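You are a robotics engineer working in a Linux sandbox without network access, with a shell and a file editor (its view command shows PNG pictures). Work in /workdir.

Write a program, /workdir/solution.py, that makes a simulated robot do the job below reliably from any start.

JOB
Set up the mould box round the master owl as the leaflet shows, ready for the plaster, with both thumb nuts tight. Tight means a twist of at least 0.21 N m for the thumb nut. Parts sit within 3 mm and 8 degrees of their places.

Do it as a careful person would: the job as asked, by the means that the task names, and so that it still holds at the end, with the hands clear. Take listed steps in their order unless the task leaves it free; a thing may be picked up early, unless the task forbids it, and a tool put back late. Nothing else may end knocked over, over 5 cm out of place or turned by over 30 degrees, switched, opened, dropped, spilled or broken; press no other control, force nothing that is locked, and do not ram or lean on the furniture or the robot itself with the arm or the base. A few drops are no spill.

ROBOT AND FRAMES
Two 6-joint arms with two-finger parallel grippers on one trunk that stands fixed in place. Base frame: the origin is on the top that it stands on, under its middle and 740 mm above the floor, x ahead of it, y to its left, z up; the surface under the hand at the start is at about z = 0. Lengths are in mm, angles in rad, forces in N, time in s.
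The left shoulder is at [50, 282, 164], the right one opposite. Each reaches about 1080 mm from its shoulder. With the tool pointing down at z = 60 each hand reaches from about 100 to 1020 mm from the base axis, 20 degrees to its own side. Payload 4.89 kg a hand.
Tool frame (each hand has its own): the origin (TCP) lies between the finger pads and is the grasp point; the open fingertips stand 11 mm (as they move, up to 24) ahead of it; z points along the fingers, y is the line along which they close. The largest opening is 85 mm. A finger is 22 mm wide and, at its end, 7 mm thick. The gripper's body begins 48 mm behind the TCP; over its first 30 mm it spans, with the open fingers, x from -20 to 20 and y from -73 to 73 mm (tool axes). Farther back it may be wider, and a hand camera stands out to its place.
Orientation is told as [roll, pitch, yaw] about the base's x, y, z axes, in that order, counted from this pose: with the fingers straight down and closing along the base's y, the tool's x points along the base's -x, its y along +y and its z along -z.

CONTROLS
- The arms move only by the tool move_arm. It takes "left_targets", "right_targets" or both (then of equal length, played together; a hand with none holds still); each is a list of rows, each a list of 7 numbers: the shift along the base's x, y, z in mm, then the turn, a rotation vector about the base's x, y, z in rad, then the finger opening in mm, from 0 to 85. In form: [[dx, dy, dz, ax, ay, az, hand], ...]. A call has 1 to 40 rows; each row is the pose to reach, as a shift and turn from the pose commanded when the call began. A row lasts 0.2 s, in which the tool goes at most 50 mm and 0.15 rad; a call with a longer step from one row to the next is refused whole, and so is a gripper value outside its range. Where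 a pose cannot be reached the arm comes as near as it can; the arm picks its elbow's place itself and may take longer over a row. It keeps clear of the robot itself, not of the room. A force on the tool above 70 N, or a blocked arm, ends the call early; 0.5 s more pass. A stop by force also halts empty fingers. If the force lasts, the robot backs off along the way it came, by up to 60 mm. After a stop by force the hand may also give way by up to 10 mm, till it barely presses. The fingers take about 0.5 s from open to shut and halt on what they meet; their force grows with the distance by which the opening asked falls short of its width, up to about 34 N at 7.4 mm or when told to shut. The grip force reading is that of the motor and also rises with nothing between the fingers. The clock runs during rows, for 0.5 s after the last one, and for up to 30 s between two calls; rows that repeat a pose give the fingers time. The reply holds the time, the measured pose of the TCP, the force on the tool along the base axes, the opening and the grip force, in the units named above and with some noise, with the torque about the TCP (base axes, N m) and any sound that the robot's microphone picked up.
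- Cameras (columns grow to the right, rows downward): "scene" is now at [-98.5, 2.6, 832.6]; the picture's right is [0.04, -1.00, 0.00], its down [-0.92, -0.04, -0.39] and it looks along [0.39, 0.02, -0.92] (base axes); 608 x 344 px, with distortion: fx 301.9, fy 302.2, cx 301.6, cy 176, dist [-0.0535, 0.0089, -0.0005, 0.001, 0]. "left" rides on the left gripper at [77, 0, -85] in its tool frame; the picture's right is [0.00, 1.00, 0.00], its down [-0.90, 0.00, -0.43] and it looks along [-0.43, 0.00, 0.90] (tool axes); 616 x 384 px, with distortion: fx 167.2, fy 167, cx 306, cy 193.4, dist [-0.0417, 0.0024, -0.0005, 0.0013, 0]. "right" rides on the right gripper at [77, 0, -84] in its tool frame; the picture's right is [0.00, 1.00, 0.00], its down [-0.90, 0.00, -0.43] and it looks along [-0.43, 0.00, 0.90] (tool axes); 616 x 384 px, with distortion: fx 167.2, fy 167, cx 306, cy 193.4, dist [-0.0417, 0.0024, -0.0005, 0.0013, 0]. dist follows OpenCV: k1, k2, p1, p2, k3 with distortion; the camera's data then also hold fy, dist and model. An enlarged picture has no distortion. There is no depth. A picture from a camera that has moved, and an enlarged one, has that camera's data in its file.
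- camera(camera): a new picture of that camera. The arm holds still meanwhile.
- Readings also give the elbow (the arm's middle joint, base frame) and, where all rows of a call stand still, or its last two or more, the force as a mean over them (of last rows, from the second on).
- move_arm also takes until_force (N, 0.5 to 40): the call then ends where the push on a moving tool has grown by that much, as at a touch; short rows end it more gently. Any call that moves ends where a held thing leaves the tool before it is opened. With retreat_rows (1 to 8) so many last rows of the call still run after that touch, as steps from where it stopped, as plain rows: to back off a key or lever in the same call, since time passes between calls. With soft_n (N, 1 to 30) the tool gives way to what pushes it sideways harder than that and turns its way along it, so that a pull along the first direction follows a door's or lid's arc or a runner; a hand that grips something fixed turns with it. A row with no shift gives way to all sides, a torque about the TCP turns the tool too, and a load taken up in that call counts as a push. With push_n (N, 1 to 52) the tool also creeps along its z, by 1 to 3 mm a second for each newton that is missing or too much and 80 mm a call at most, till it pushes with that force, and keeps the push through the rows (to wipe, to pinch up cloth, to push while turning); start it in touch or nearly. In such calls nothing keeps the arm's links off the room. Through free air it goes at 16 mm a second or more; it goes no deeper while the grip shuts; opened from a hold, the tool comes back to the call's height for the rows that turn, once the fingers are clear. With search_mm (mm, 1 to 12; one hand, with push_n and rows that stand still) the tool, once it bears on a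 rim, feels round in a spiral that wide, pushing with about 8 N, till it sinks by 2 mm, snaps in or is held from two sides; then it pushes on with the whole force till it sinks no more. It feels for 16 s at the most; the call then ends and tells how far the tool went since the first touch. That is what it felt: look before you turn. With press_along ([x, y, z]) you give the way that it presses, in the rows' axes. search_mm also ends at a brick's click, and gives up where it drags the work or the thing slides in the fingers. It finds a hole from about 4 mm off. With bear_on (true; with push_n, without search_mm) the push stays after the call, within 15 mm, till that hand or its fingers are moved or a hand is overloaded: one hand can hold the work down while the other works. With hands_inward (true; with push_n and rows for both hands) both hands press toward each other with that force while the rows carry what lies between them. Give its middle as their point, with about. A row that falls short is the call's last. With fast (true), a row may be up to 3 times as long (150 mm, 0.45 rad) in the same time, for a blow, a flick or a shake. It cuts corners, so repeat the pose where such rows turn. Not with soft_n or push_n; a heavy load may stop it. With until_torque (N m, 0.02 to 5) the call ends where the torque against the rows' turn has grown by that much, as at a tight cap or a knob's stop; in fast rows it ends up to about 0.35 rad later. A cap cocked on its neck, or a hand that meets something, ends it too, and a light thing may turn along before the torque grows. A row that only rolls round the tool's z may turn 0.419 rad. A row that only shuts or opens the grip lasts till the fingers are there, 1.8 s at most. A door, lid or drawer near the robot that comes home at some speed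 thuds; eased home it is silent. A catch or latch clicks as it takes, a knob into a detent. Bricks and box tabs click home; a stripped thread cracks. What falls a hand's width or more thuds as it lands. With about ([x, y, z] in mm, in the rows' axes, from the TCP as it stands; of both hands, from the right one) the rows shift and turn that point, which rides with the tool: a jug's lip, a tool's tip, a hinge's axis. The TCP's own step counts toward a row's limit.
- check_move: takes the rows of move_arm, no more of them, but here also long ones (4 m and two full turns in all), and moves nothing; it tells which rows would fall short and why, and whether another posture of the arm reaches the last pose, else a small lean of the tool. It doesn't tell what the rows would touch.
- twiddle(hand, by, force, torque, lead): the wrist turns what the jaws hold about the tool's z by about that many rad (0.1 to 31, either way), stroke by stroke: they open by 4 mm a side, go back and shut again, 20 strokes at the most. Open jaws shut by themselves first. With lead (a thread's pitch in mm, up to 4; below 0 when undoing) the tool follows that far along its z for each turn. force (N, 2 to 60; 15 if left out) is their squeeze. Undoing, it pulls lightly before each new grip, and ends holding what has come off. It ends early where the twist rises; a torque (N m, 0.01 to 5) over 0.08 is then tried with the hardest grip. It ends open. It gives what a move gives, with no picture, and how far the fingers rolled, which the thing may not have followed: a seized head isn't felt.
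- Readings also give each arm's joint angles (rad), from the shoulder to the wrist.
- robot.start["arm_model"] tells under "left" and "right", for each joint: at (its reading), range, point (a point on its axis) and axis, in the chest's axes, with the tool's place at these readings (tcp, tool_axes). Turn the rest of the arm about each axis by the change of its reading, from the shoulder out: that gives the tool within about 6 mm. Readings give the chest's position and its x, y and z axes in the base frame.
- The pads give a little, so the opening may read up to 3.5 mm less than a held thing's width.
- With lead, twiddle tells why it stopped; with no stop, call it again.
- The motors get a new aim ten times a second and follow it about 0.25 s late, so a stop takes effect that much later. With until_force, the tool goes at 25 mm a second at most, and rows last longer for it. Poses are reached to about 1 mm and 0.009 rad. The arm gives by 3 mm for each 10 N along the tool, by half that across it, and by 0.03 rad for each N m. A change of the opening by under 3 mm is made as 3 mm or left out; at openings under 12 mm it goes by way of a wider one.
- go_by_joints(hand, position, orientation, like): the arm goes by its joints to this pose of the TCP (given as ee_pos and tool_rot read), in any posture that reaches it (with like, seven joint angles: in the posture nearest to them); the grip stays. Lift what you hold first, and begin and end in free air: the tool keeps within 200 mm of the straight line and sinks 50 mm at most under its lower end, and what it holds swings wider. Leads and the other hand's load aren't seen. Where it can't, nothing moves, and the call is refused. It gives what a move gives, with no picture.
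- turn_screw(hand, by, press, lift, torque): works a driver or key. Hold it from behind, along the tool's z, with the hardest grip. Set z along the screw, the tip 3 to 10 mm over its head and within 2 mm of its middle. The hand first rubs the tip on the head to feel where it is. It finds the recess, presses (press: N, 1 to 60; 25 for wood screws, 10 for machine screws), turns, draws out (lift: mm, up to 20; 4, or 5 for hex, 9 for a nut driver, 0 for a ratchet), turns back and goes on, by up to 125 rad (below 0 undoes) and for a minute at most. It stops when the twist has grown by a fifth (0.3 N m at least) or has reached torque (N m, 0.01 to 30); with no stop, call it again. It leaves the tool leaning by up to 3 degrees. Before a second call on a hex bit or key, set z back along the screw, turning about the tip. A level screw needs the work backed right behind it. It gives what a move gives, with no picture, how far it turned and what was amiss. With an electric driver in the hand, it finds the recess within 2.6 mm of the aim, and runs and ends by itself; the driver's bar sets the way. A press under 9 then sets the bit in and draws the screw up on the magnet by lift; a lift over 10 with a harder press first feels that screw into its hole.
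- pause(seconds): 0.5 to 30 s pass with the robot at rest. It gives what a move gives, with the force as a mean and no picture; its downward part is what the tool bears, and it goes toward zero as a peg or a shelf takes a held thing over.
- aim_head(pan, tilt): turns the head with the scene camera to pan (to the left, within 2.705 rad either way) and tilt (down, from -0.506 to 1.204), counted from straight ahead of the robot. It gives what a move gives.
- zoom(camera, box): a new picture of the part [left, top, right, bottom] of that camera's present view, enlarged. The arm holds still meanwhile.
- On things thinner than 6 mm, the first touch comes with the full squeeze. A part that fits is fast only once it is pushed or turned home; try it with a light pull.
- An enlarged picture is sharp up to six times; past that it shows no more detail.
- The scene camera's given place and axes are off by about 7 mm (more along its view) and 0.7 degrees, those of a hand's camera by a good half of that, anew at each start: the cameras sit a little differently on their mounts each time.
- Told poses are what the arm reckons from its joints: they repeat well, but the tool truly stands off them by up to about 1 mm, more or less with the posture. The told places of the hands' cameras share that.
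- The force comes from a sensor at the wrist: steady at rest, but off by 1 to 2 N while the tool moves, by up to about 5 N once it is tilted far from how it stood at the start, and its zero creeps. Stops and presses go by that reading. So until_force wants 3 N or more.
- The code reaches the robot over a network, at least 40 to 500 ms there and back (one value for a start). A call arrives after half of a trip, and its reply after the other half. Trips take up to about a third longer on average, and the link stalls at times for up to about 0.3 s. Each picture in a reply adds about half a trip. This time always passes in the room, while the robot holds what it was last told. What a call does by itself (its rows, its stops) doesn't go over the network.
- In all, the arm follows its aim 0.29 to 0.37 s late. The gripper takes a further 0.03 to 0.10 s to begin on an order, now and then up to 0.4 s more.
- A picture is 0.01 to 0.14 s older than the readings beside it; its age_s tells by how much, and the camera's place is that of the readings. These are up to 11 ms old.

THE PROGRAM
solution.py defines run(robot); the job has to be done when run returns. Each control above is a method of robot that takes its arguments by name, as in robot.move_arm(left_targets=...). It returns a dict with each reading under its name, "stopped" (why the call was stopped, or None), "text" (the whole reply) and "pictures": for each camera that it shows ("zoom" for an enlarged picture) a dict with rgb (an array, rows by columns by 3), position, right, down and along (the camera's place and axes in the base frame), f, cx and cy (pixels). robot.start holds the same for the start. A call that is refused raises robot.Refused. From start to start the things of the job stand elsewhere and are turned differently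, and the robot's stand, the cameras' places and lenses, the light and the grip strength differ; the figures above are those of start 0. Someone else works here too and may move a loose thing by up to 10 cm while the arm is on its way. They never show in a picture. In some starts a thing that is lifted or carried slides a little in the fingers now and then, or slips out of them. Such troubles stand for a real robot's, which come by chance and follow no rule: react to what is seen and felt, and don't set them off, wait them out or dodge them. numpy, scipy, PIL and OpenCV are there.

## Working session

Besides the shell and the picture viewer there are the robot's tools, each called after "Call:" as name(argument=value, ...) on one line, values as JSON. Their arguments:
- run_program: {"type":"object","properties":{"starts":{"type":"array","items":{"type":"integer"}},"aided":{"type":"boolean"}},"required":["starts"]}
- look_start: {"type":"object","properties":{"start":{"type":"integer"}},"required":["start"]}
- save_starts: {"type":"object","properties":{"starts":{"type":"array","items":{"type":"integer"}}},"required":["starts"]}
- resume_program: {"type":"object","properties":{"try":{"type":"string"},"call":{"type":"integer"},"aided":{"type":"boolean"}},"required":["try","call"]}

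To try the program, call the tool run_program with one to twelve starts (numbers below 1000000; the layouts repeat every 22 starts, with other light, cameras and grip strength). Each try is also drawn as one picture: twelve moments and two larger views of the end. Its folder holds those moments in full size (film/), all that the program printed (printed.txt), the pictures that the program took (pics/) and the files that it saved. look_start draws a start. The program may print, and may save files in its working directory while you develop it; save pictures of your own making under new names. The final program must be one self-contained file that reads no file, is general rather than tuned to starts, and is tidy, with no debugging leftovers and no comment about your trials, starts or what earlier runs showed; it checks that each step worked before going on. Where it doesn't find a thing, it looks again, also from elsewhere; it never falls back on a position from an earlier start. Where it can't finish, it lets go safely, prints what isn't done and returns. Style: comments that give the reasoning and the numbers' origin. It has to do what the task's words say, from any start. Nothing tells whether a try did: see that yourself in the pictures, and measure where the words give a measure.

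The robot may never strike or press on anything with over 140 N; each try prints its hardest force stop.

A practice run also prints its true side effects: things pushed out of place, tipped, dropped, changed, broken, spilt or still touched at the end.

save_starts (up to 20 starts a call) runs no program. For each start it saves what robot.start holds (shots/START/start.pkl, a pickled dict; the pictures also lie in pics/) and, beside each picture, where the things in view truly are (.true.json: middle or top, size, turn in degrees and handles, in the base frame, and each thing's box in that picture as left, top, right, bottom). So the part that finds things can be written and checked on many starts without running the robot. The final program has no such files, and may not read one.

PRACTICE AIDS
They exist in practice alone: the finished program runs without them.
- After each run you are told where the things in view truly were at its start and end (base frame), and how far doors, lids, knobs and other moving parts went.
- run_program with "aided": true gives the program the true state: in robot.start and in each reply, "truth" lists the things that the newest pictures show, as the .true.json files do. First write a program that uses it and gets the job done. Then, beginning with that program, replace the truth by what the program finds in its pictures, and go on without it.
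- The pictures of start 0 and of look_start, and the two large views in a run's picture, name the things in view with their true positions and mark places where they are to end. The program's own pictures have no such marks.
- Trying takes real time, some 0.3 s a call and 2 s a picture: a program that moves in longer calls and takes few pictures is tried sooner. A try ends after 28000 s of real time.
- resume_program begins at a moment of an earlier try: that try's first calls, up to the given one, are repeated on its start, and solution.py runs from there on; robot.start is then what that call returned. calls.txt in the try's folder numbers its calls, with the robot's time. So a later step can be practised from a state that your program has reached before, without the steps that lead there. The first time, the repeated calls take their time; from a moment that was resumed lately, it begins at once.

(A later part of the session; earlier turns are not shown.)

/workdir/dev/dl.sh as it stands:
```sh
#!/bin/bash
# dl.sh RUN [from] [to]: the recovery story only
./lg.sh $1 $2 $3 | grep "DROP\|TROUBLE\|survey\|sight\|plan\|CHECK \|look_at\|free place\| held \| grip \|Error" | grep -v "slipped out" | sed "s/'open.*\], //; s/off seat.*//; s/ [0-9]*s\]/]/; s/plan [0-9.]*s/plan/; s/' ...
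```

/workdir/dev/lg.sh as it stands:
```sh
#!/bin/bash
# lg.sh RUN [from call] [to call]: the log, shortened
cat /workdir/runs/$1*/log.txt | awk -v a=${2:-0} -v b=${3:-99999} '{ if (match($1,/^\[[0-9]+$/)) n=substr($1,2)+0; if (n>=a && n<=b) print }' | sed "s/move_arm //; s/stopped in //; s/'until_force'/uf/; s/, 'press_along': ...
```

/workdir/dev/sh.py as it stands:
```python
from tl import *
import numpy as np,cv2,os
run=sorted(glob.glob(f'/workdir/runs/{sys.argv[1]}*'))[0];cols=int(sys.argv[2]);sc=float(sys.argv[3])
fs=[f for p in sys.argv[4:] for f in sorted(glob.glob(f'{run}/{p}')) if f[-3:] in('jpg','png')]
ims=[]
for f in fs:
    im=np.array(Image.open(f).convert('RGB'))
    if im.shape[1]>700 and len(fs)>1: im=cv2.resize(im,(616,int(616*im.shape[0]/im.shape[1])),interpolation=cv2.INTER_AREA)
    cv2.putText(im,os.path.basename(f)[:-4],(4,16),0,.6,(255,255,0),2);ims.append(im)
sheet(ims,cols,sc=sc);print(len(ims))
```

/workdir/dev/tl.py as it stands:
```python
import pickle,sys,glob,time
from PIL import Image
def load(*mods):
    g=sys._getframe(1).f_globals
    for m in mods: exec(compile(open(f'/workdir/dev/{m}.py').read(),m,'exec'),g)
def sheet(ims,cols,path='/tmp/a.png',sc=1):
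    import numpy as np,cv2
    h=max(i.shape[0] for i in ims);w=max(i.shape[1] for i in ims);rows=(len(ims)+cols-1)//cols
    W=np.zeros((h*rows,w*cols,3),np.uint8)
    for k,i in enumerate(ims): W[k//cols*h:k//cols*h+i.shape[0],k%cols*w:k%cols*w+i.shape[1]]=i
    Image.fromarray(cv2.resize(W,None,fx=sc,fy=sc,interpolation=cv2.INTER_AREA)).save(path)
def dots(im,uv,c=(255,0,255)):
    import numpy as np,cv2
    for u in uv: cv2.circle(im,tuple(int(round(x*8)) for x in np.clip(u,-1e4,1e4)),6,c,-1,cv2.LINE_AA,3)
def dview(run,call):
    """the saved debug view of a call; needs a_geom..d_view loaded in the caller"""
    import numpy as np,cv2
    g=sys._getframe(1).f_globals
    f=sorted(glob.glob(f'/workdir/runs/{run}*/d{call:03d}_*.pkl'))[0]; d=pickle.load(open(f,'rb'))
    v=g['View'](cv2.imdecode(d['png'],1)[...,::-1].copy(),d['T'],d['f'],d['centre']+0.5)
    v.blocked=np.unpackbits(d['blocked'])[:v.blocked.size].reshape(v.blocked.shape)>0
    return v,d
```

```bash
cd /workdir/dev; ./dl.sh 024_start27 | grep -v "grip\| held \|survey.*found \[\]" | sed 's/array//; s/(0.00 0.00 0.00 | 0 0 0)//' | cut -c1-110
```

```text
[163] look_at [ 264.14 -225.49 0. ]
[166] survey 0.5s found [(owl, 281, -204)] missing []
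[166] plan 2 owl [ 281. -204. 21.] (left, lean, 0.57, ASIDE, down, ([ 0., 1., -0.]))
[169] sight owl (1.17 -0.00 30.27 | 3138 -0 -154)[-0. -1. 0.] q 0.61
[169] plan 2 owl [ 269. -176. 21.] (left, lean, 0.57, ASIDE, down, ([-0., -1., 0.]))
[174] sight owl LOST q 0.00
[174] look_at [ 269.44 -175.98 0. ]
[177] survey 0.5s found [(owl, 281, -203)] missing []
[177] plan 2 owl [ 281. -203. 21.] (left, lean, 0.57, ASIDE, down, ([-0., 1., -0.]))
[180] sight owl (-0.40 0.00 0.16 | -0 -6 0)[0. 1. 0.] q 0.63
[180] plan 2 owl [ 281. -203. 21.] (left, lean, 0.57, ASIDE, down, ([0., 1., 0.]))
[185] free place 1.0s [ 269.31 -157.42 5.08]
[190] TROUBLE the owl cannot be made out in the hand
[193] plan 2 owl [ 269. -157. 0.] (left, lean, 0.0, seat, down, ([-0., -0., -1.]))
[198] sight owl (1.35 4.06 -0.00 | -0 0 -78)[ 0. 0. -1.] q 0.87
[198] plan 2 owl [ 266. -160. -0.] (left, lean, 0.0, seat, down, ([ 0., 0., -1.]))
[216] CHECK 2 owl True (0.48 0.04 0.29 | -5 12 -37) e 0.85
[216] plan 3 plug [ 199. -349. 0.] (left, lean, 0.0, seat, down, ([-0., -0., -1.]))
[221] sight plug (-0.52 0.37 -0.00 | -0 0 1)[ 0. -0. -1.] q 1.00
[221] plan 3 plug [ 200. -349. -0.] (left, lean, 0.0, seat, down, ([ 0., -0., -1.]))
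[226] DROP 3 plug
[229] look_at [ 200.25 -348.91 0. ]
[232] survey 0.8s found [(plug, 195, -370)] missing []
[232] plan 3 plug [ 195. -370. 11.] (left, lean, 0.0, ASIDE, down, ([-0.18, 0.98, 0. ]))
[237] sight plug (10.72 -5.22 26.58 | 2356 -1958 -98)[-1. -0. 0.] q 0.56
[237] plan 3 plug [ 184. -343. 18.] (left, lean, 0.0, ASIDE, down, ([-1., -0., 0.]))
[240] sight plug (-7.09 4.16 -0.94 | 14 -12 1387)[-0.18 0.98 -0. ] q 0.54
[240] plan 3 plug [ 181. -345. 11.] (left, lean, 0.0, ASIDE, down, ([-0.18, 0.98, -0. ]))
[245] free place 0.4s [ 255.83 -244.16 11.21]
[248] TROUBLE the plug cannot be made out in the hand
[252] plan 3 plug [ 256. -244. 11.] (right, lean, 0.55, ASIDE, down, ([-0.18, 0.98, -0. ]))
[257] sight plug (-12.57 -9.55 14.72 | -1292 1074 -1072)[-1. -0. -0.] q 0.98
[257] plan 3 plug [ 276. -246. 18.] (right, lean, 0.0, ASIDE, down, ([-1., -0., -0.]))
[260] sight plug (-0.00 -0.71 -0.00 | -2 -0 0)[-1. -0. -0.] q 0.99
[260] plan 3 plug [ 277. -247. 18.] (right, lean, 0.0, ASIDE, down, ([-1., -0., -0.]))
[265] free place 0.5s [ 275.54 -247.54 18.3 ]
[272] plan 3 plug [ 276. -248. 18.] (left, lean, 0.52, ASIDE, down, ([-1., -0., -0.]))
[279] sight plug (-0.00 1.86 0.29 | -2 -0 -0)[-1. -0. -0.] q 1.00
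[279] plan 3 plug [ 274. -246. 18.] (left, lean, 0.52, ASIDE, down, ([-1., -0., -0.]))
[284] free place 0.5s [ 264.28 -254.04 0. ]
[292] plan 3 plug [ 264. -254. 0.] (left, lean, 0.0, seat, down, ([-0., -0., -1.]))
[295] sight plug (-0.04 0.20 -0.00 | 0 0 9)[ 0. -0. -1.] q 0.98
[295] plan 3 plug [ 264. -254. -0.] (left, lean, 0.0, seat, down, ([ 0., -0., -1.]))
[313] CHECK 3 plug True (0.14 0.48 -0.08 | 1 -0 8) e 1.00
[313] plan 4 stud [ 509. -247. -0.] (left, lean, 0.0, seat, down, ([-0., -0., -1.]))
[318] sight stud (0.51 -0.36 0.00 | -0 0 8)[ 0. 0. -1.] q 0.96
[318] plan 4 stud [ 510. -247. 0.] (left, lean, 0.0, seat, down, ([ 0., 0., -1.]))
[323] DROP 4 stud
[326] look_at [ 509.29 -247.48 0. ]
[329] survey 0.3s found [(stud, 508, -307)] missing []
[329] plan 4 stud [ 508. -307. 7.] (left, lean, 0.52, ASIDE, down, ([ 1., -0., 0.]))
[334] sight stud (-0.00 -0.47 0.01 | -4 0 -0)[ 1. -0. 0.] q 0.95
[339] free place 0.3s [ 504.28 -254.04 0. ]
[346] plan 4 stud [ 504. -254. 0.] (left, lean, 0.0, seat, down, ([-0., -0., -1.]))
[349] sight stud (0.58 0.25 0.00 | 0 0 2)[ 0. -0. -1.] q 0.98
[349] plan 4 stud [ 505. -254. 0.] (left, lean, 0.0, seat, down, ([ 0., -0., -1.]))
[367] CHECK 4 stud True (-0.31 0.39 0.84 | -2 -0 -0) e 1.00
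[367] plan 5 stud [ 519. -322. -0.] (left, lean, 0.0, seat, down, ([ 0., -0., -1.]))
[370] sight stud (1.01 -0.30 0.00 | 0 -0 -2)[-0. -0. -1.] q 0.98
[370] plan 5 stud [ 520. -323. 0.] (left, lean, 0.0, seat, down, ([-0., -0., -1.]))
[375] DROP 5 stud
[378] look_at [ 520.15 -322.55 0. ]
[381] survey 0.3s found [(stud, 547, -396)] missing []
[381] plan 5 stud [ 547. -396. 7.] (left, lean, 0.52, ASIDE, down, ([ 1., -0., 0.]))
[384] sight stud (-0.00 -0.23 0.29 | -1 0 -0)[ 1. -0. 0.] q 0.90
[384] plan 5 stud [ 547. -395. 7.] (left, lean, 0.52, ASIDE, down, ([ 1., -0., 0.]))
[389] free place 0.3s [ 534.28 -374.04 0. ]
[398] plan 5 stud [ 534. -374. 0.] (right, lean, 0.0, seat, down, ([-0., -0., -1.]))
[405] sight stud (0.97 -1.57 0.00 | -0 0 -15)[ 0. 0. -1.] q 0.99
[405] plan 5 stud [ 535. -376. 0.] (right, lean, 0.0, seat, down, ([ 0., 0., -1.]))
[423] CHECK 5 stud True (-0.11 0.09 1.08 | -1 -1 -0) e 0.99
[423] plan 6 stud [ 347. -304. -0.] (right, lean, 0.0, seat, down, ([ 0., -0., -1.]))
[426] sight stud (1.44 -1.50 0.00 | -0 0 -24)[ 0. 0. -1.] q 0.96
[426] plan 6 stud [ 348. -305. 0.] (right, lean, 0.0, seat, down, ([ 0., 0., -1.]))
[431] DROP 6 stud
[434] look_at [ 348.25 -304.85 0. ]
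[437] survey 0.3s found [(stud, 411, -324)] missing []
[437] plan 6 stud [ 411. -324. 7.] (left, lean, 0.52, ASIDE, down, ([ 1., -0., 0.]))
[444] sight stud (-0.00 -1.10 1.02 | -2 0 0)[ 1. -0. 0.] q 0.89
[444] plan 6 stud [ 410. -323. 7.] (left, lean, 0.52, ASIDE, down, ([ 1., -0., 0.]))
[449] free place 0.5s [ 324.28 -254.04 0. ]
[457] TROUBLE the left arm did not get there: None
[458] plan 6 stud [ 324. -254. 0.] (left, lean, 0.0, seat, down, ([-0., -0., -1.]))
[461] sight stud (-0.63 0.17 0.00 | 0 -0 -18)[-0. -0. -1.] q 0.99
[479] CHECK 6 stud True (0.38 -0.30 1.01 | -2 2 0) e 0.99
[479] plan 7 stud [ 254. -360. -0.] (left, lean, 0.0, seat, down, ([ 0., -0., -1.]))
[484] sight stud (0.78 -0.45 0.00 | -0 -0 5)[-0. -0. -1.] q 0.94
[484] plan 7 stud [ 254. -361. -0.] (left, lean, 0.0, seat, down, ([-0., -0., -1.]))
[489] DROP 7 stud
[492] look_at [ 253.87 -360.59 0. ]
[495] survey 0.3s found [(stud, 276, -307)] missing []
[495] plan 7 stud [ 276. -307. 7.] (left, lean, 0.0, ASIDE, down, ([ 1., -0., 0.]))
[498] sight stud (0.00 -0.33 -0.10 | -9 0 -0)[ 1. -0. 0.] q 0.86
[498] plan 7 stud [ 275. -306. 7.] (left, lean, 0.0, ASIDE, down, ([ 1., -0., 0.]))
[503] free place 0.4s [ 324.28 -302.64 7.4 ]
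[510] plan 7 stud [ 324. -303. 7.] (right, lean, 0.52, ASIDE, down, ([ 1., -0., -0.]))
[517] sight stud (-0.00 -5.81 1.32 | -21 0 -0)[ 1. -0. 0.] q 0.93
[517] plan 7 stud [ 318. -304. 7.] (right, lean, 0.52, ASIDE, down, ([ 1., -0., 0.]))
[522] free place 0.3s [ 324.28 -314.04 0. ]
[531] plan 7 stud [ 324. -314. 0.] (right, lean, 0.0, seat, down, ([-0., -0., -1.]))
[534] sight stud (0.20 -0.55 -0.00 | -0 -0 -26)[-0. 0. -1.] q 0.95
[534] plan 7 stud [ 324. -314. -0.] (right, lean, 0.0, seat, down, ([-0., 0., -1.]))
[552] CHECK 7 stud True (0.19 -0.29 1.15 | 2 -2 0) e 1.00
[552] plan 8 long board [481. 326. 6.] (left, lean, 0.0, seat, down, ([ 0., 0., -1.]))
[557] sight long board (0.90 -0.45 0.10 | -1 -0 -0)[-0. 0. -1.] q 0.96
[557] plan 8 long board [481. 325. 6.] (left, lean, 0.0, seat, down, ([-0., 0., -1.]))
[562] DROP 8 long board
[564] plan 8 long board [481. 325. 6.] (left, lean, 0.0, seat, down, ([-0., 0., -1.]))
[567] sight long board (-0.48 -0.11 -0.00 | -2 0 14)[ 0. 0. -1.] q 0.97
[567] plan 8 long board [481. 326. 6.] (left, lean, 0.0, seat, down, ([ 0., 0., -1.]))
[585] CHECK 8 long board True (-0.40 -0.04 0.06 | -0 3 -2) e 1.00
[585] plan 9 long board [439. 309. 6.] (left, lean, 0.0, seat, down, ([ 0., 0., -1.]))
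[588] sight long board (0.41 -0.77 0.09 | -1 -0 -1)[-0. 0. -1.] q 0.98
[588] plan 9 long board [438. 308. 6.] (left, lean, 0.0, seat, down, ([-0., 0., -1.]))
[593] DROP 9 long board
[595] plan 9 long board [438. 308. 6.] (left, lean, 0.0, seat, down, ([-0., 0., -1.]))
[598] sight long board (0.15 -0.87 0.08 | -1 -0 -2)[-0. 0. -1.] q 0.99
[598] plan 9 long board [437. 308. 6.] (left, lean, 0.0, seat, down, ([-0., 0., -1.]))
[618] CHECK 9 long board True (0.22 0.01 0.36 | -2 3 -3) e 0.98
[618] plan 10 short board [396. 291. 6.] (left, lean, 0.0, seat, down, ([ 0., 0., -1.]))
[621] sight short board (0.34 -1.36 -0.07 | 1 0 -2)[ 0. -0. -1.] q 1.00
[621] plan 10 short board [395. 291. 6.] (left, lean, 0.0, seat, down, ([ 0., -0., -1.]))
[626] DROP 10 short board
[629] plan 10 short board [395. 291. 6.] (left, lean, 0.0, seat, down, ([ 0., -0., -1.]))
[632] sight short board (-0.01 -0.57 -0.02 | 0 0 -18)[ 0. -0. -1.] q 0.78
[632] plan 10 short board [394. 290. 6.] (left, lean, 0.0, seat, down, ([ 0., -0., -1.]))
[676] TROUBLE the short board does not go in
[677] free place 1.0s [ 264.28 -134.04 0. ]
[684] plan 10 short board [ 264. -134. 0.] (left, lean, 0.0, seat, down, ([-0., -0., -1.]))
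[687] sight short board (0.00 0.14 -0.00 | -0 0 -0)[ 0. 0. -1.] q 0.89
[687] plan 10 short board [ 264. -134. -0.] (left, lean, 0.0, seat, down, ([ 0., 0., -1.]))
[731] TROUBLE the short board does not go in
[773] TROUBLE the short board does not go in
[774] free place 0.8s [ 264.28 -134.04 0. ]
[781] plan 10 short board [ 264. -134. 0.] (left, lean, 0.0, seat, down, ([-0., -0., -1.]))
[784] sight short board (7.43 -0.20 -0.00 | -0 0 -3)[ 0. 0. -1.] q 1.00
[784] plan 10 short board [ 268. -141. -0.] (left, lean, 0.0, seat, down, ([ 0., 0., -1.]))
[803] CHECK 10 short board True (-0.70 -0.06 -0.58 | -1 3 4) e 0.99
[803] plan 11 short board [354. 274. 6.] (left, lean, 0.0, seat, down, ([ 0., 0., -1.]))
[806] sight short board (-0.06 -1.83 -0.00 | 5 1 -5)[ 0. -0.01 -1. ] q 1.00
[806] plan 11 short board [352. 274. 6.] (left, lean, 0.01, seat, down, ([ 0. , -0.01, -1. ]))
[811] DROP 11 short board
[814] plan 11 short board [352. 274. 6.] (left, lean, 0.01, seat, down, ([ 0. , -0.01, -1. ]))
[817] sight short board (8.20 0.32 -0.00 | 20 1 -10)[ 0. -0.03 -1. ] q 0.85
[817] plan 11 short board [355. 266. 6.] (left, lean, 0.03, seat, down, ([ 0. , -0.03, -1. ]))
[836] CHECK 11 short board True (0.06 -0.57 -0.63 | 1 4 1) e 1.00
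[836] plan 12 claw [ -7. -261. -0.] (left, lean, 0.0, seat, down, ([ 0., 0., -1.]))
[841] sight claw (0.45 0.52 -0.00 | 0 0 3)[ 0. 0. -1.] q 1.00
[846] DROP 12 claw
[849] look_at [ -7.21 -260.24 0. ]
[852] survey 1.0s found [(claw, -9, -267)] missing []
[852] plan 12 claw [ -9. -267. -0.] (left, lean, 0.0, seat, down, ([ 0., 0., -1.]))
[855] sight claw (0.29 -0.18 -0.00 | 0 0 3)[ 0. 0. -1.] q 0.97
[875] CHECK 12 claw True (-0.07 0.22 -0.51 | 8 -1 -4) e 1.00
[875] plan 13 claw [ 349. -385. -0.] (left, lean, 0.0, seat, down, ([-0., 0., -1.]))
[878] sight claw (-0.38 -0.26 -0.00 | -0 -0 -8)[-0. 0. -1.] q 0.99
[883] DROP 13 claw
[886] look_at [ 349.45 -385.94 0. ]
[889] survey 0.7s found [(claw, 342, -370)] missing []
[889] plan 13 claw [ 342. -370. -0.] (left, lean, 0.0, seat, down, ([ 0., -0., -1.]))
[892] sight claw (0.34 0.32 -0.00 | -0 -0 -0)[ 0. 0. -1.] q 0.99
[892] plan 13 claw [ 341. -370. -0.] (left, lean, 0.0, seat, down, ([ 0., 0., -1.]))
[910] CHECK 13 claw True (-0.55 0.39 -0.54 | -6 -10 0) e 0.99
[910] plan 14 thumb nut [107. 113. 0.] (left, lean, 0.0, seat, down, ([ 0., -0., -1.]))
[913] sight thumb nut (-0.17 -0.26 0.00 | 0 -0 23)[-0. -0. -1.] q 0.83
[913] plan 14 thumb nut [107. 113. 0.] (left, lean, 0.0, seat, down, ([-0., -0., -1.]))
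[918] DROP 14 thumb nut
[921] look_at [106.52 113.03 0. ]
[924] survey 1.0s found [(thumb nut, 107, 113)] missing []
[924] plan 14 thumb nut [107. 113. 0.] (left, lean, 0.0, seat, down, ([-0., -0., -1.]))
[927] sight thumb nut (-0.13 0.21 -0.00 | -0 0 2)[ 0. -0. -1.] q 0.84
[927] plan 14 thumb nut [107. 113. 0.] (left, lean, 0.0, seat, down, ([ 0., -0., -1.]))
[948] CHECK 14 thumb nut True (-0.32 -0.09 -0.07 | 3 1 -0) e 0.77
[948] plan 15 thumb nut [73. 54. 0.] (left, lean, 0.26, ASIDE, down, ([ 0., -0., -1.]))
[951] sight thumb nut (-0.14 -0.33 -0.00 | -0 -0 20)[ 0. -0. -1.] q 1.00
[951] plan 15 thumb nut [73. 54. -0.] (left, lean, 0.26, ASIDE, down, ([ 0., -0., -1.]))
[956] DROP 15 thumb nut
[959] look_at [86.84 58.45 0. ]
[961] TROUBLE the left arm did not get there: row 4: the arm was blocked (forearm on something outside); the c
[974] survey 1.9s found [(thumb nut, 95, 57)] missing []
[974] plan 15 thumb nut [95. 57. 0.] (left, lean, 0.0, ASIDE, down, ([ 0., -0., -1.]))
[977] sight thumb nut (-0.02 -0.33 0.00 | -0 0 -20)[ 0. 0. -1.] q 0.85
[977] plan 15 thumb nut [95. 56. 0.] (left, lean, 0.0, ASIDE, down, ([ 0., 0., -1.]))
[982] free place 0.6s [144.28 75.96 0. ]
[989] plan 15 thumb nut [144. 76. 0.] (left, lean, 0.0, seat, down, ([ 0., -0., -1.]))
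[992] sight thumb nut (0.06 -0.54 -0.00 | -0 0 3)[ 0. 0. -1.] q 0.87
[992] plan 15 thumb nut [144. 76. -0.] (left, lean, 0.0, seat, down, ([ 0., 0., -1.]))
[1013] CHECK 15 thumb nut True (-0.20 0.01 -0.06 | -0 6 0) e 0.82
```

```bash
cd /workdir/dev; W=330 ./lg.sh 024_start27 948 975; echo; ./lg.sh 024_start27 450 458; echo;  W=150 ./lg.sh 024_start27 632 655; W=150 ./lg.sh 024_start27 687 712;  W=150 ./lg.sh 024_start27 784 803; ls ../runs/024_start27/film | head -20
```

```text
[948 1424s] CHECK 14 thumb nut True (-0.32 -0.09 -0.07 | 3 1 -0) e 0.77
[948 1424s] plan 0.8s 15 thumb nut [73. 54. 0.] ('left', 'lean', 0.26, 'open', 45.1, 'park', [-0.9, 1.6], 'ASIDE', 'down', array([ 0., -0., -1.]))
[950 1428s] {} z 95.20 F [1.0, 1.7, -0.6] M [-0.19, 0.12, 0.03] w 44.4 | hardest press of base, trunk or arm so far: 75 N / stops so far: 2
[951 1428s] sight thumb nut (-0.14 -0.33 -0.00 | -0 -0 20)[ 0. -0. -1.] q 1.00
[951 1428s] plan 0.8s 15 thumb nut [73. 54. -0.] ('left', 'lean', 0.26, 'open', 45.1, 'park', [-0.9, 1.6], 'ASIDE', 'down', array([ 0., -0., -1.]))
[953 1430s] {} z 96.40 F [0.5, 1.4, -0.6] M [-0.17, 0.03, 0.04] w 44.4 | hardest press of base, trunk or arm so far: 75 N / stops so far: 2
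[954 1434s] {uf: 5} z 28.10 F [0.4, 1.9, -0.4] M [-0.23, 0.03, 0.07] w 44.4 | hardest press of base, trunk or arm so far: 75 N / stops so far: 2
[955 1435s] {} z 28.20 F [0.6, 1.8, -0.1] M [-0.21, 0.05, 0.07] w 29.6 | hardest press of base, trunk or arm so far: 75 N / stops so far: 2
[955 1435s] grip 29.6 27.5 [0.6, 1.8, -0.1]
[956 1436s] {} z 81.10 F [0.2, 1.9, -1.2] M [-0.23, 0.02, 0.04] w 29.6 | hardest press of base, trunk or arm so far: 75 N / stops so far: 2
[956 1436s] DROP 15 thumb nut
[957 1438s] {} z 95.90 F [0.9, 1.7, -0.9] M [-0.23, 0.1, 0.03] w 33.5 | hardest press of base, trunk or arm so far: 75 N / stops so far: 2
[958 1439s] {} z 95.90 F [0.6, 1.6, -1.0] M [-0.21, 0.08, 0.03] w 0.0 | hardest press of base, trunk or arm so far: 75 N / stops so far: 2
[958 1439s] TROUBLE the thumb nut slipped out of the hand
[959 1442s] {uf: 15} z 144.00 F [0.5, 1.9, -1.2] M [-0.24, 0.09, 0.05] w 0.0 | hardest press of base, trunk or arm so far: 75 N / stops so far: 2
[959 1442s] look_at [86.84 58.45 0. ]
[961 1444s] {} z 178.70 F [0.4, 1.8, -0.3] M [-0.24, 0.07, 0.0] w 85.2 | the left forearm leant on something, up to 58 N / hardest press of base, trunk or arm so far: 75 N / stops so far: 3 / row 4: the arm was blocked (forearm on something outside)
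[961 1444s] TROUBLE the left arm did not get there: row 4: the arm was blocked (forearm on something outside); the commanded pose is now the measured one
[963 1448s] {} z 372.40 F [0.2, 1.0, -0.5] M [-0.12, 0.02, -0.01] w 85.2 | hardest press of base, trunk or arm so far: 75 N / stops so far: 3
[965 1450s] {} z 372.40 F [0.6, 0.8, 0.5] M [-0.12, 0.07, -0.01] w 21.6 | hardest press of base, trunk or arm so far: 75 N / stops so far: 3
[974 1450s] survey 1.9s found [('thumb nut', 95, 57)] missing []
[974 1450s] plan 0.3s 15 thumb nut [95. 57. 0.] ('left', 'lean', 0.0, 'open', 45.1, 'park', [-0.45, 1.6], 'ASIDE', 'down', array([ 0., -0., -1.]))

[454 607s] held (0.72 -0.06 -0.31 | 1 -38 7) e 0.98 w 14.4 off seat (158.03 -241.19 22.20 | 7 40 -0)
[455 612s] {uf: 3} z 36.00 F [2.1, -0.5, -2.0] M [-0.09, -0.04, -0.19] w 14.4 | the left forearm leant on something, up to 76 N / hardest press of base, trunk or arm so far: 75 N / stops so far: 1 / r
[455 612s] let go at (159.10 -241.66 -15.27 | -5 10 0)
[456 613s] {} z 36.30 F [2.1, -0.5, -1.8] M [-0.09, -0.01, -0.2] w 22.0 | the left forearm leant on something, up to 19 N / hardest press of base, trunk or arm so far: 75 N / stops so far: 1
[457 614s] {} z 51.10 F [2.3, -0.7, -2.3] M [-0.09, -0.04, -0.19] w 22.4 | left hand out of reach, approached as far as the arm can: row 3 (row 3: the arm would meet the robot's body; short by 19.0 mm
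[457 614s] TROUBLE the left arm did not get there: None
[458 615s] {uf: 15} z 51.10 F [2.3, -0.5, -2.2] M [-0.11, -0.03, -0.2] w 22.4 | left hand out of reach, approached as far as the arm can: row 1 (row 1: the arm would meet the robot's body; short by 25
[458 615s] plan 0.2s 6 stud [ 324. -254. 0.] ('left', 'lean', 0.0, 'open', 30.8, 'park', [-0.2, 1.6], 'seat', 'down', array([-0., -0., -1.]))
[458 615s] route 3 0.5s

[632 840s] sight short board (-0.01 -0.57 -0.02 | 0 0 -18)[ 0. -0. -1.] q 0.78
[632 840s] plan 0.2s 10 short board [394. 290. 6.] ('left', 'lean', 0.0, 'open', 24, 'park', [-0.45, 1.6], 'seat', 'down', array([ 0., -0., -1.]))
[634 842s] {} z 140.90 F [-0.1, 1.3, -0.5] M [-0.18, -0.02, 0.0] w 24.0 | hardest press of base, trunk or arm so far: 75 N / stops so far: 1
[635 846s] {uf: 5} z 70.30 F [0.2, 1.1, -0.4] M [-0.14, 0.04, 0.0] w 24.0 | hardest press of base, trunk or arm so far: 75 N / stops so far: 1
[636 847s] {} z 70.30 F [-0.1, 1.2, -0.2] M [-0.17, 0.01, 0.0] w 8.0 | hardest press of base, trunk or arm so far: 75 N / stops so far: 1
[636 847s] grip 8.0 27.9 [-0.1, 1.2, -0.2]
[637 848s] {} z 140.00 F [-0.2, 1.1, -1.9] M [-0.16, -0.04, -0.03] w 8.0 | hardest press of base, trunk or arm so far: 75 N / stops so far: 1
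[639 853s] {} z 173.80 F [-0.1, 1.1, -1.5] M [-0.15, -0.01, -0.02] w 8.0 | hardest press of base, trunk or arm so far: 75 N / stops so far: 1
[640 853s] base (-0.21 -0.03 0.27 | 0 -1 0) z 0.18 e 0.88
[641 853s] held (-6.57 -0.55 2.65 | 0 11 -1) e 0.76 w 8.0 off seat (5.61 -0.43 84.95 | 3 14 -1)
[642 854s] {} z 157.90 F [-0.1, 1.4, -1.0] M [-0.2, -0.02, -0.01] w 8.0 | hardest press of base, trunk or arm so far: 75 N / stops so far: 1
[643 854s] base (0.05 0.10 -0.01 | 0 1 -0) z 0.17 e 0.87
[644 854s] held (-6.97 0.08 -0.60 | 0 -35 2) e 0.83 w 8.0 off seat (8.39 -0.17 68.95 | -1 -31 -1)
[645 856s] {} z 153.30 F [-0.3, 0.8, -0.8] M [-0.12, -0.02, 0.01] w 8.0 | hardest press of base, trunk or arm so far: 75 N / stops so far: 1
[645 856s] lined up (0.82 -0.03 64.61 | 1 -7 -0)
[646 860s] {uf: 5} z 117.60 F [0.1, 1.2, -0.1] M [-0.21, 0.04, 0.01] w 8.0 | hardest press of base, trunk or arm so far: 75 N / stops so far: 1 / row 
[647 861s] {} z 120.40 F [-0.2, 0.7, -1.7] M [-0.14, -0.05, -0.03] w 8.0 | hardest press of base, trunk or arm so far: 75 N / stops so far: 1
[648 862s] {uf: 5} z 118.10 F [-0.1, 0.9, -0.4] M [-0.13, 0.01, -0.01] w 8.0 | hardest press of base, trunk or arm so far: 75 N / stops so far: 1 / ro
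[649 863s] {} z 121.00 F [-0.2, 1.1, -1.3] M [-0.2, -0.05, -0.02] w 8.0 | hardest press of base, trunk or arm so far: 75 N / stops so far: 1
[650 865s] {uf: 5} z 118.10 F [-0.4, 0.8, -0.2] M [-0.12, -0.04, 0.0] w 8.0 | hardest press of base, trunk or arm so far: 75 N / stops so far: 1 / row
[651 866s] {} z 121.00 F [0.0, 1.0, -1.5] M [-0.08, -0.01, -0.03] w 8.0 | hardest press of base, trunk or arm so far: 75 N / stops so far: 1
[652 867s] {uf: 5} z 117.80 F [0.1, 0.8, -0.4] M [-0.1, 0.04, -0.01] w 8.0 | hardest press of base, trunk or arm so far: 75 N / stops so far: 1 / row 
[653 868s] {} z 120.60 F [0.3, 0.0, -1.7] M [-0.18, -0.05, -0.01] w 8.0 | hardest press of base, trunk or arm so far: 75 N / stops so far: 1
[654 869s] {uf: 5} z 117.90 F [0.1, 1.0, -0.8] M [-0.16, 0.03, 0.0] w 8.0 | hardest press of base, trunk or arm so far: 75 N / stops so far: 1 / row 3
[655 870s] {} z 120.80 F [-0.4, 1.1, -1.7] M [-0.11, -0.03, -0.01] w 8.0 | hardest press of base, trunk or arm so far: 75 N / stops so far: 1
[687 916s] sight short board (0.00 0.14 -0.00 | -0 0 -0)[ 0. 0. -1.] q 0.89
[687 916s] plan 0.2s 10 short board [ 264. -134. -0.] ('left', 'lean', 0.0, 'open', 24, 'park', [-0.45, 1.6], 'seat', 'down', array([ 0., 0., -1.]))
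[689 917s] {} z 134.80 F [0.0, 1.3, -0.2] M [-0.18, 0.01, 0.01] w 24.0 | hardest press of base, trunk or arm so far: 75 N / stops so far: 1
[690 921s] {uf: 5} z 64.50 F [-0.3, 1.2, 0.0] M [-0.16, -0.07, 0.01] w 24.0 | hardest press of base, trunk or arm so far: 75 N / stops so far: 1
[691 922s] {} z 64.60 F [-0.4, 1.6, 0.0] M [-0.21, -0.07, 0.01] w 8.0 | hardest press of base, trunk or arm so far: 75 N / stops so far: 1
[691 922s] grip 8.0 28.5 [-0.4, 1.6, 0.0]
[692 924s] {} z 135.10 F [-0.5, 1.0, -1.7] M [-0.13, -0.08, -0.02] w 8.0 | hardest press of base, trunk or arm so far: 75 N / stops so far: 1
[694 928s] {} z 173.60 F [-0.4, 1.0, -0.7] M [-0.12, -0.06, 0.0] w 8.0 | hardest press of base, trunk or arm so far: 75 N / stops so far: 1
[695 928s] base (-0.02 -0.10 -0.11 | 0 -2 -1) z 0.06 e 0.90
[696 928s] held (-2.96 0.97 -1.45 | -0 -66 1) e 0.90 w 8.0 off seat (7.54 1.06 86.82 | -1 -64 -2)
[697 930s] {} z 154.50 F [-0.4, 1.4, -1.3] M [-0.18, -0.06, 0.02] w 8.0 | hardest press of base, trunk or arm so far: 75 N / stops so far: 1
[698 930s] base (0.05 -0.04 -0.17 | 0 0 0) z -0.11 e 0.90
[699 930s] held (-1.42 -0.07 -0.17 | -0 18 1) e 0.87 w 8.0 off seat (0.34 -0.13 69.76 | 1 20 4)
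[700 931s] {} z 149.90 F [0.1, 1.1, -0.8] M [-0.14, 0.0, 0.02] w 8.0 | hardest press of base, trunk or arm so far: 75 N / stops so far: 1
[700 931s] lined up (-0.72 0.03 64.71 | 3 -1 4)
[701 935s] {uf: 5} z 118.80 F [-0.5, 1.1, -0.1] M [-0.14, -0.06, 0.02] w 8.0 | hardest press of base, trunk or arm so far: 75 N / stops so far: 1 / ro
[702 936s] {} z 121.80 F [-0.1, 0.4, -1.5] M [-0.12, -0.04, -0.01] w 8.0 | hardest press of base, trunk or arm so far: 75 N / stops so far: 1
[703 937s] {uf: 5} z 118.70 F [-0.4, 1.2, -0.1] M [-0.15, -0.06, 0.01] w 8.0 | hardest press of base, trunk or arm so far: 75 N / stops so far: 1 / ro
[704 938s] {} z 121.70 F [-0.3, 1.1, -0.9] M [-0.12, -0.04, -0.01] w 8.0 | hardest press of base, trunk or arm so far: 75 N / stops so far: 1
[705 939s] {uf: 5} z 118.80 F [-0.5, 1.2, -0.2] M [-0.18, -0.09, 0.0] w 8.0 | hardest press of base, trunk or arm so far: 75 N / stops so far: 1 / row
[706 940s] {} z 121.50 F [-0.1, 1.7, -1.7] M [-0.21, -0.03, 0.01] w 8.0 | hardest press of base, trunk or arm so far: 75 N / stops so far: 1
[707 942s] {uf: 5} z 113.60 F [-0.3, 0.9, 0.0] M [-0.19, 0.0, 0.01] w 8.0 | hardest press of base, trunk or arm so far: 75 N / stops so far: 1 / row 5
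[708 943s] {} z 116.50 F [-0.4, 1.6, -1.5] M [-0.15, -0.03, 0.02] w 8.0 | hardest press of base, trunk or arm so far: 75 N / stops so far: 1
[709 945s] {uf: 5} z 113.40 F [-0.6, 1.8, -1.7] M [-0.15, -0.06, 0.05] w 8.0 | hardest press of base, trunk or arm so far: 75 N / stops so far: 1 / ro
[710 946s] {} z 116.30 F [0.4, 0.8, -1.3] M [-0.14, 0.01, 0.0] w 8.0 | hardest press of base, trunk or arm so far: 75 N / stops so far: 1
[711 947s] {uf: 5} z 112.00 F [-0.3, 0.6, -0.8] M [-0.16, -0.05, 0.05] w 8.0 | hardest press of base, trunk or arm so far: 75 N / stops so far: 1 / ro
[712 948s] {} z 115.80 F [-0.5, 1.9, -1.3] M [-0.19, -0.05, -0.02] w 8.0 | hardest press of base, trunk or arm so far: 75 N / stops so far: 1
[784 1048s] sight short board (7.43 -0.20 -0.00 | -0 0 -3)[ 0. 0. -1.] q 1.00
[784 1048s] plan 0.2s 10 short board [ 268. -141. -0.] ('left', 'lean', 0.0, 'open', 24, 'park', [-0.45, 1.6], 'seat', 'down', array([ 0., 0., -1.]))
[786 1049s] {} z 134.80 F [-0.1, 1.5, -0.3] M [-0.2, -0.01, -0.02] w 24.0 | hardest press of base, trunk or arm so far: 75 N / stops so far: 1
[787 1053s] {uf: 5} z 64.90 F [0.0, 1.2, 0.0] M [-0.16, -0.01, 0.01] w 24.0 | hardest press of base, trunk or arm so far: 75 N / stops so far: 1
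[788 1054s] {} z 65.10 F [0.2, 1.4, 0.2] M [-0.2, -0.01, 0.02] w 8.0 | hardest press of base, trunk or arm so far: 75 N / stops so far: 1
[788 1054s] grip 8.0 27.6 [0.2, 1.4, 0.2]
[789 1056s] {} z 135.00 F [0.0, 1.0, -1.4] M [-0.12, 0.01, -0.02] w 8.0 | hardest press of base, trunk or arm so far: 75 N / stops so far: 1
[791 1060s] {} z 173.70 F [0.2, 0.9, -0.3] M [-0.13, 0.05, -0.01] w 8.0 | hardest press of base, trunk or arm so far: 75 N / stops so far: 1
[792 1060s] base (-0.08 -0.42 0.14 | -0 -1 -1) z 0.26 e 0.81
[793 1060s] held (-0.67 0.82 0.11 | 1 -17 2) e 0.97 w 8.0 off seat (-1.94 0.01 86.79 | -1 23 -1)
[794 1062s] {} z 156.90 F [0.3, 1.3, -0.6] M [-0.17, 0.05, 0.0] w 8.0 | hardest press of base, trunk or arm so far: 75 N / stops so far: 1
[795 1062s] base (0.14 -0.20 -0.24 | -0 -1 -3) z 0.02 e 0.77
[796 1062s] held (0.25 -0.27 0.45 | -1 9 -2) e 0.97 w 8.0 off seat (0.65 0.17 68.83 | 1 -10 2)
[797 1064s] {} z 152.30 F [0.2, 1.1, -0.7] M [-0.17, 0.04, 0.01] w 8.0 | hardest press of base, trunk or arm so far: 75 N / stops so far: 1
[797 1064s] lined up (0.23 0.11 64.49 | -5 -0 2)
[798 1069s] {uf: 5} z 97.60 F [0.3, 1.0, -0.6] M [-0.13, 0.0, -0.01] w 8.0 | hardest press of base, trunk or arm so far: 75 N / stops so far: 1
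[799 1071s] {uf: 5} z 86.90 F [-0.8, 1.0, 2.6] M [-0.07, -0.24, 0.01] w 8.0 | hardest press of base, trunk or arm so far: 75 N / stops so far: 1
[799 1071s] PECKS 1
[799 1071s] let go at (-0.44 0.03 -0.88 | 3 1 2)
[800 1072s] {} z 85.70 F [0.0, 1.4, -0.2] M [-0.17, -0.01, 0.0] w 14.8 | hardest press of base, trunk or arm so far: 75 N / stops so far: 1
[801 1074s] {} z 135.90 F [-0.1, 1.2, -1.3] M [-0.15, 0.0, -0.02] w 14.8 | hardest press of base, trunk or arm so far: 75 N / stops so far: 1
[802 1074s] base (-0.23 -0.14 0.11 | 0 0 -2) z 0.13 e 0.83
[803 1074s] CHECK 10 short board True (-0.70 -0.06 -0.58 | -1 3 4) e 0.99
[803 1074s] plan 0.2s 11 short board [354. 274. 6.] ('left', 'lean', 0.0, 'open', 24, 'park', [-0.45, 1.6], 'seat', 'down', array([ 0., 0., -1.]))
00_0s.png
01_53s.png
02_95s.png
03_152s.png
04_242s.png
05_379s.png
06_527s.png
07_723s.png
08_892s.png
09_1099s.png
10_1318s.png
11_1686s.png
```

```bash
cd /workdir/dev; python sh.py 024_start27 3 0.9 'd169*' 'd237*' 'd240*' 'd632*' 'd64[0-4]*' 'd69[5-9]*' 'd79[2-4]*' 'd803*' 'd974*'
```

```text
16
```

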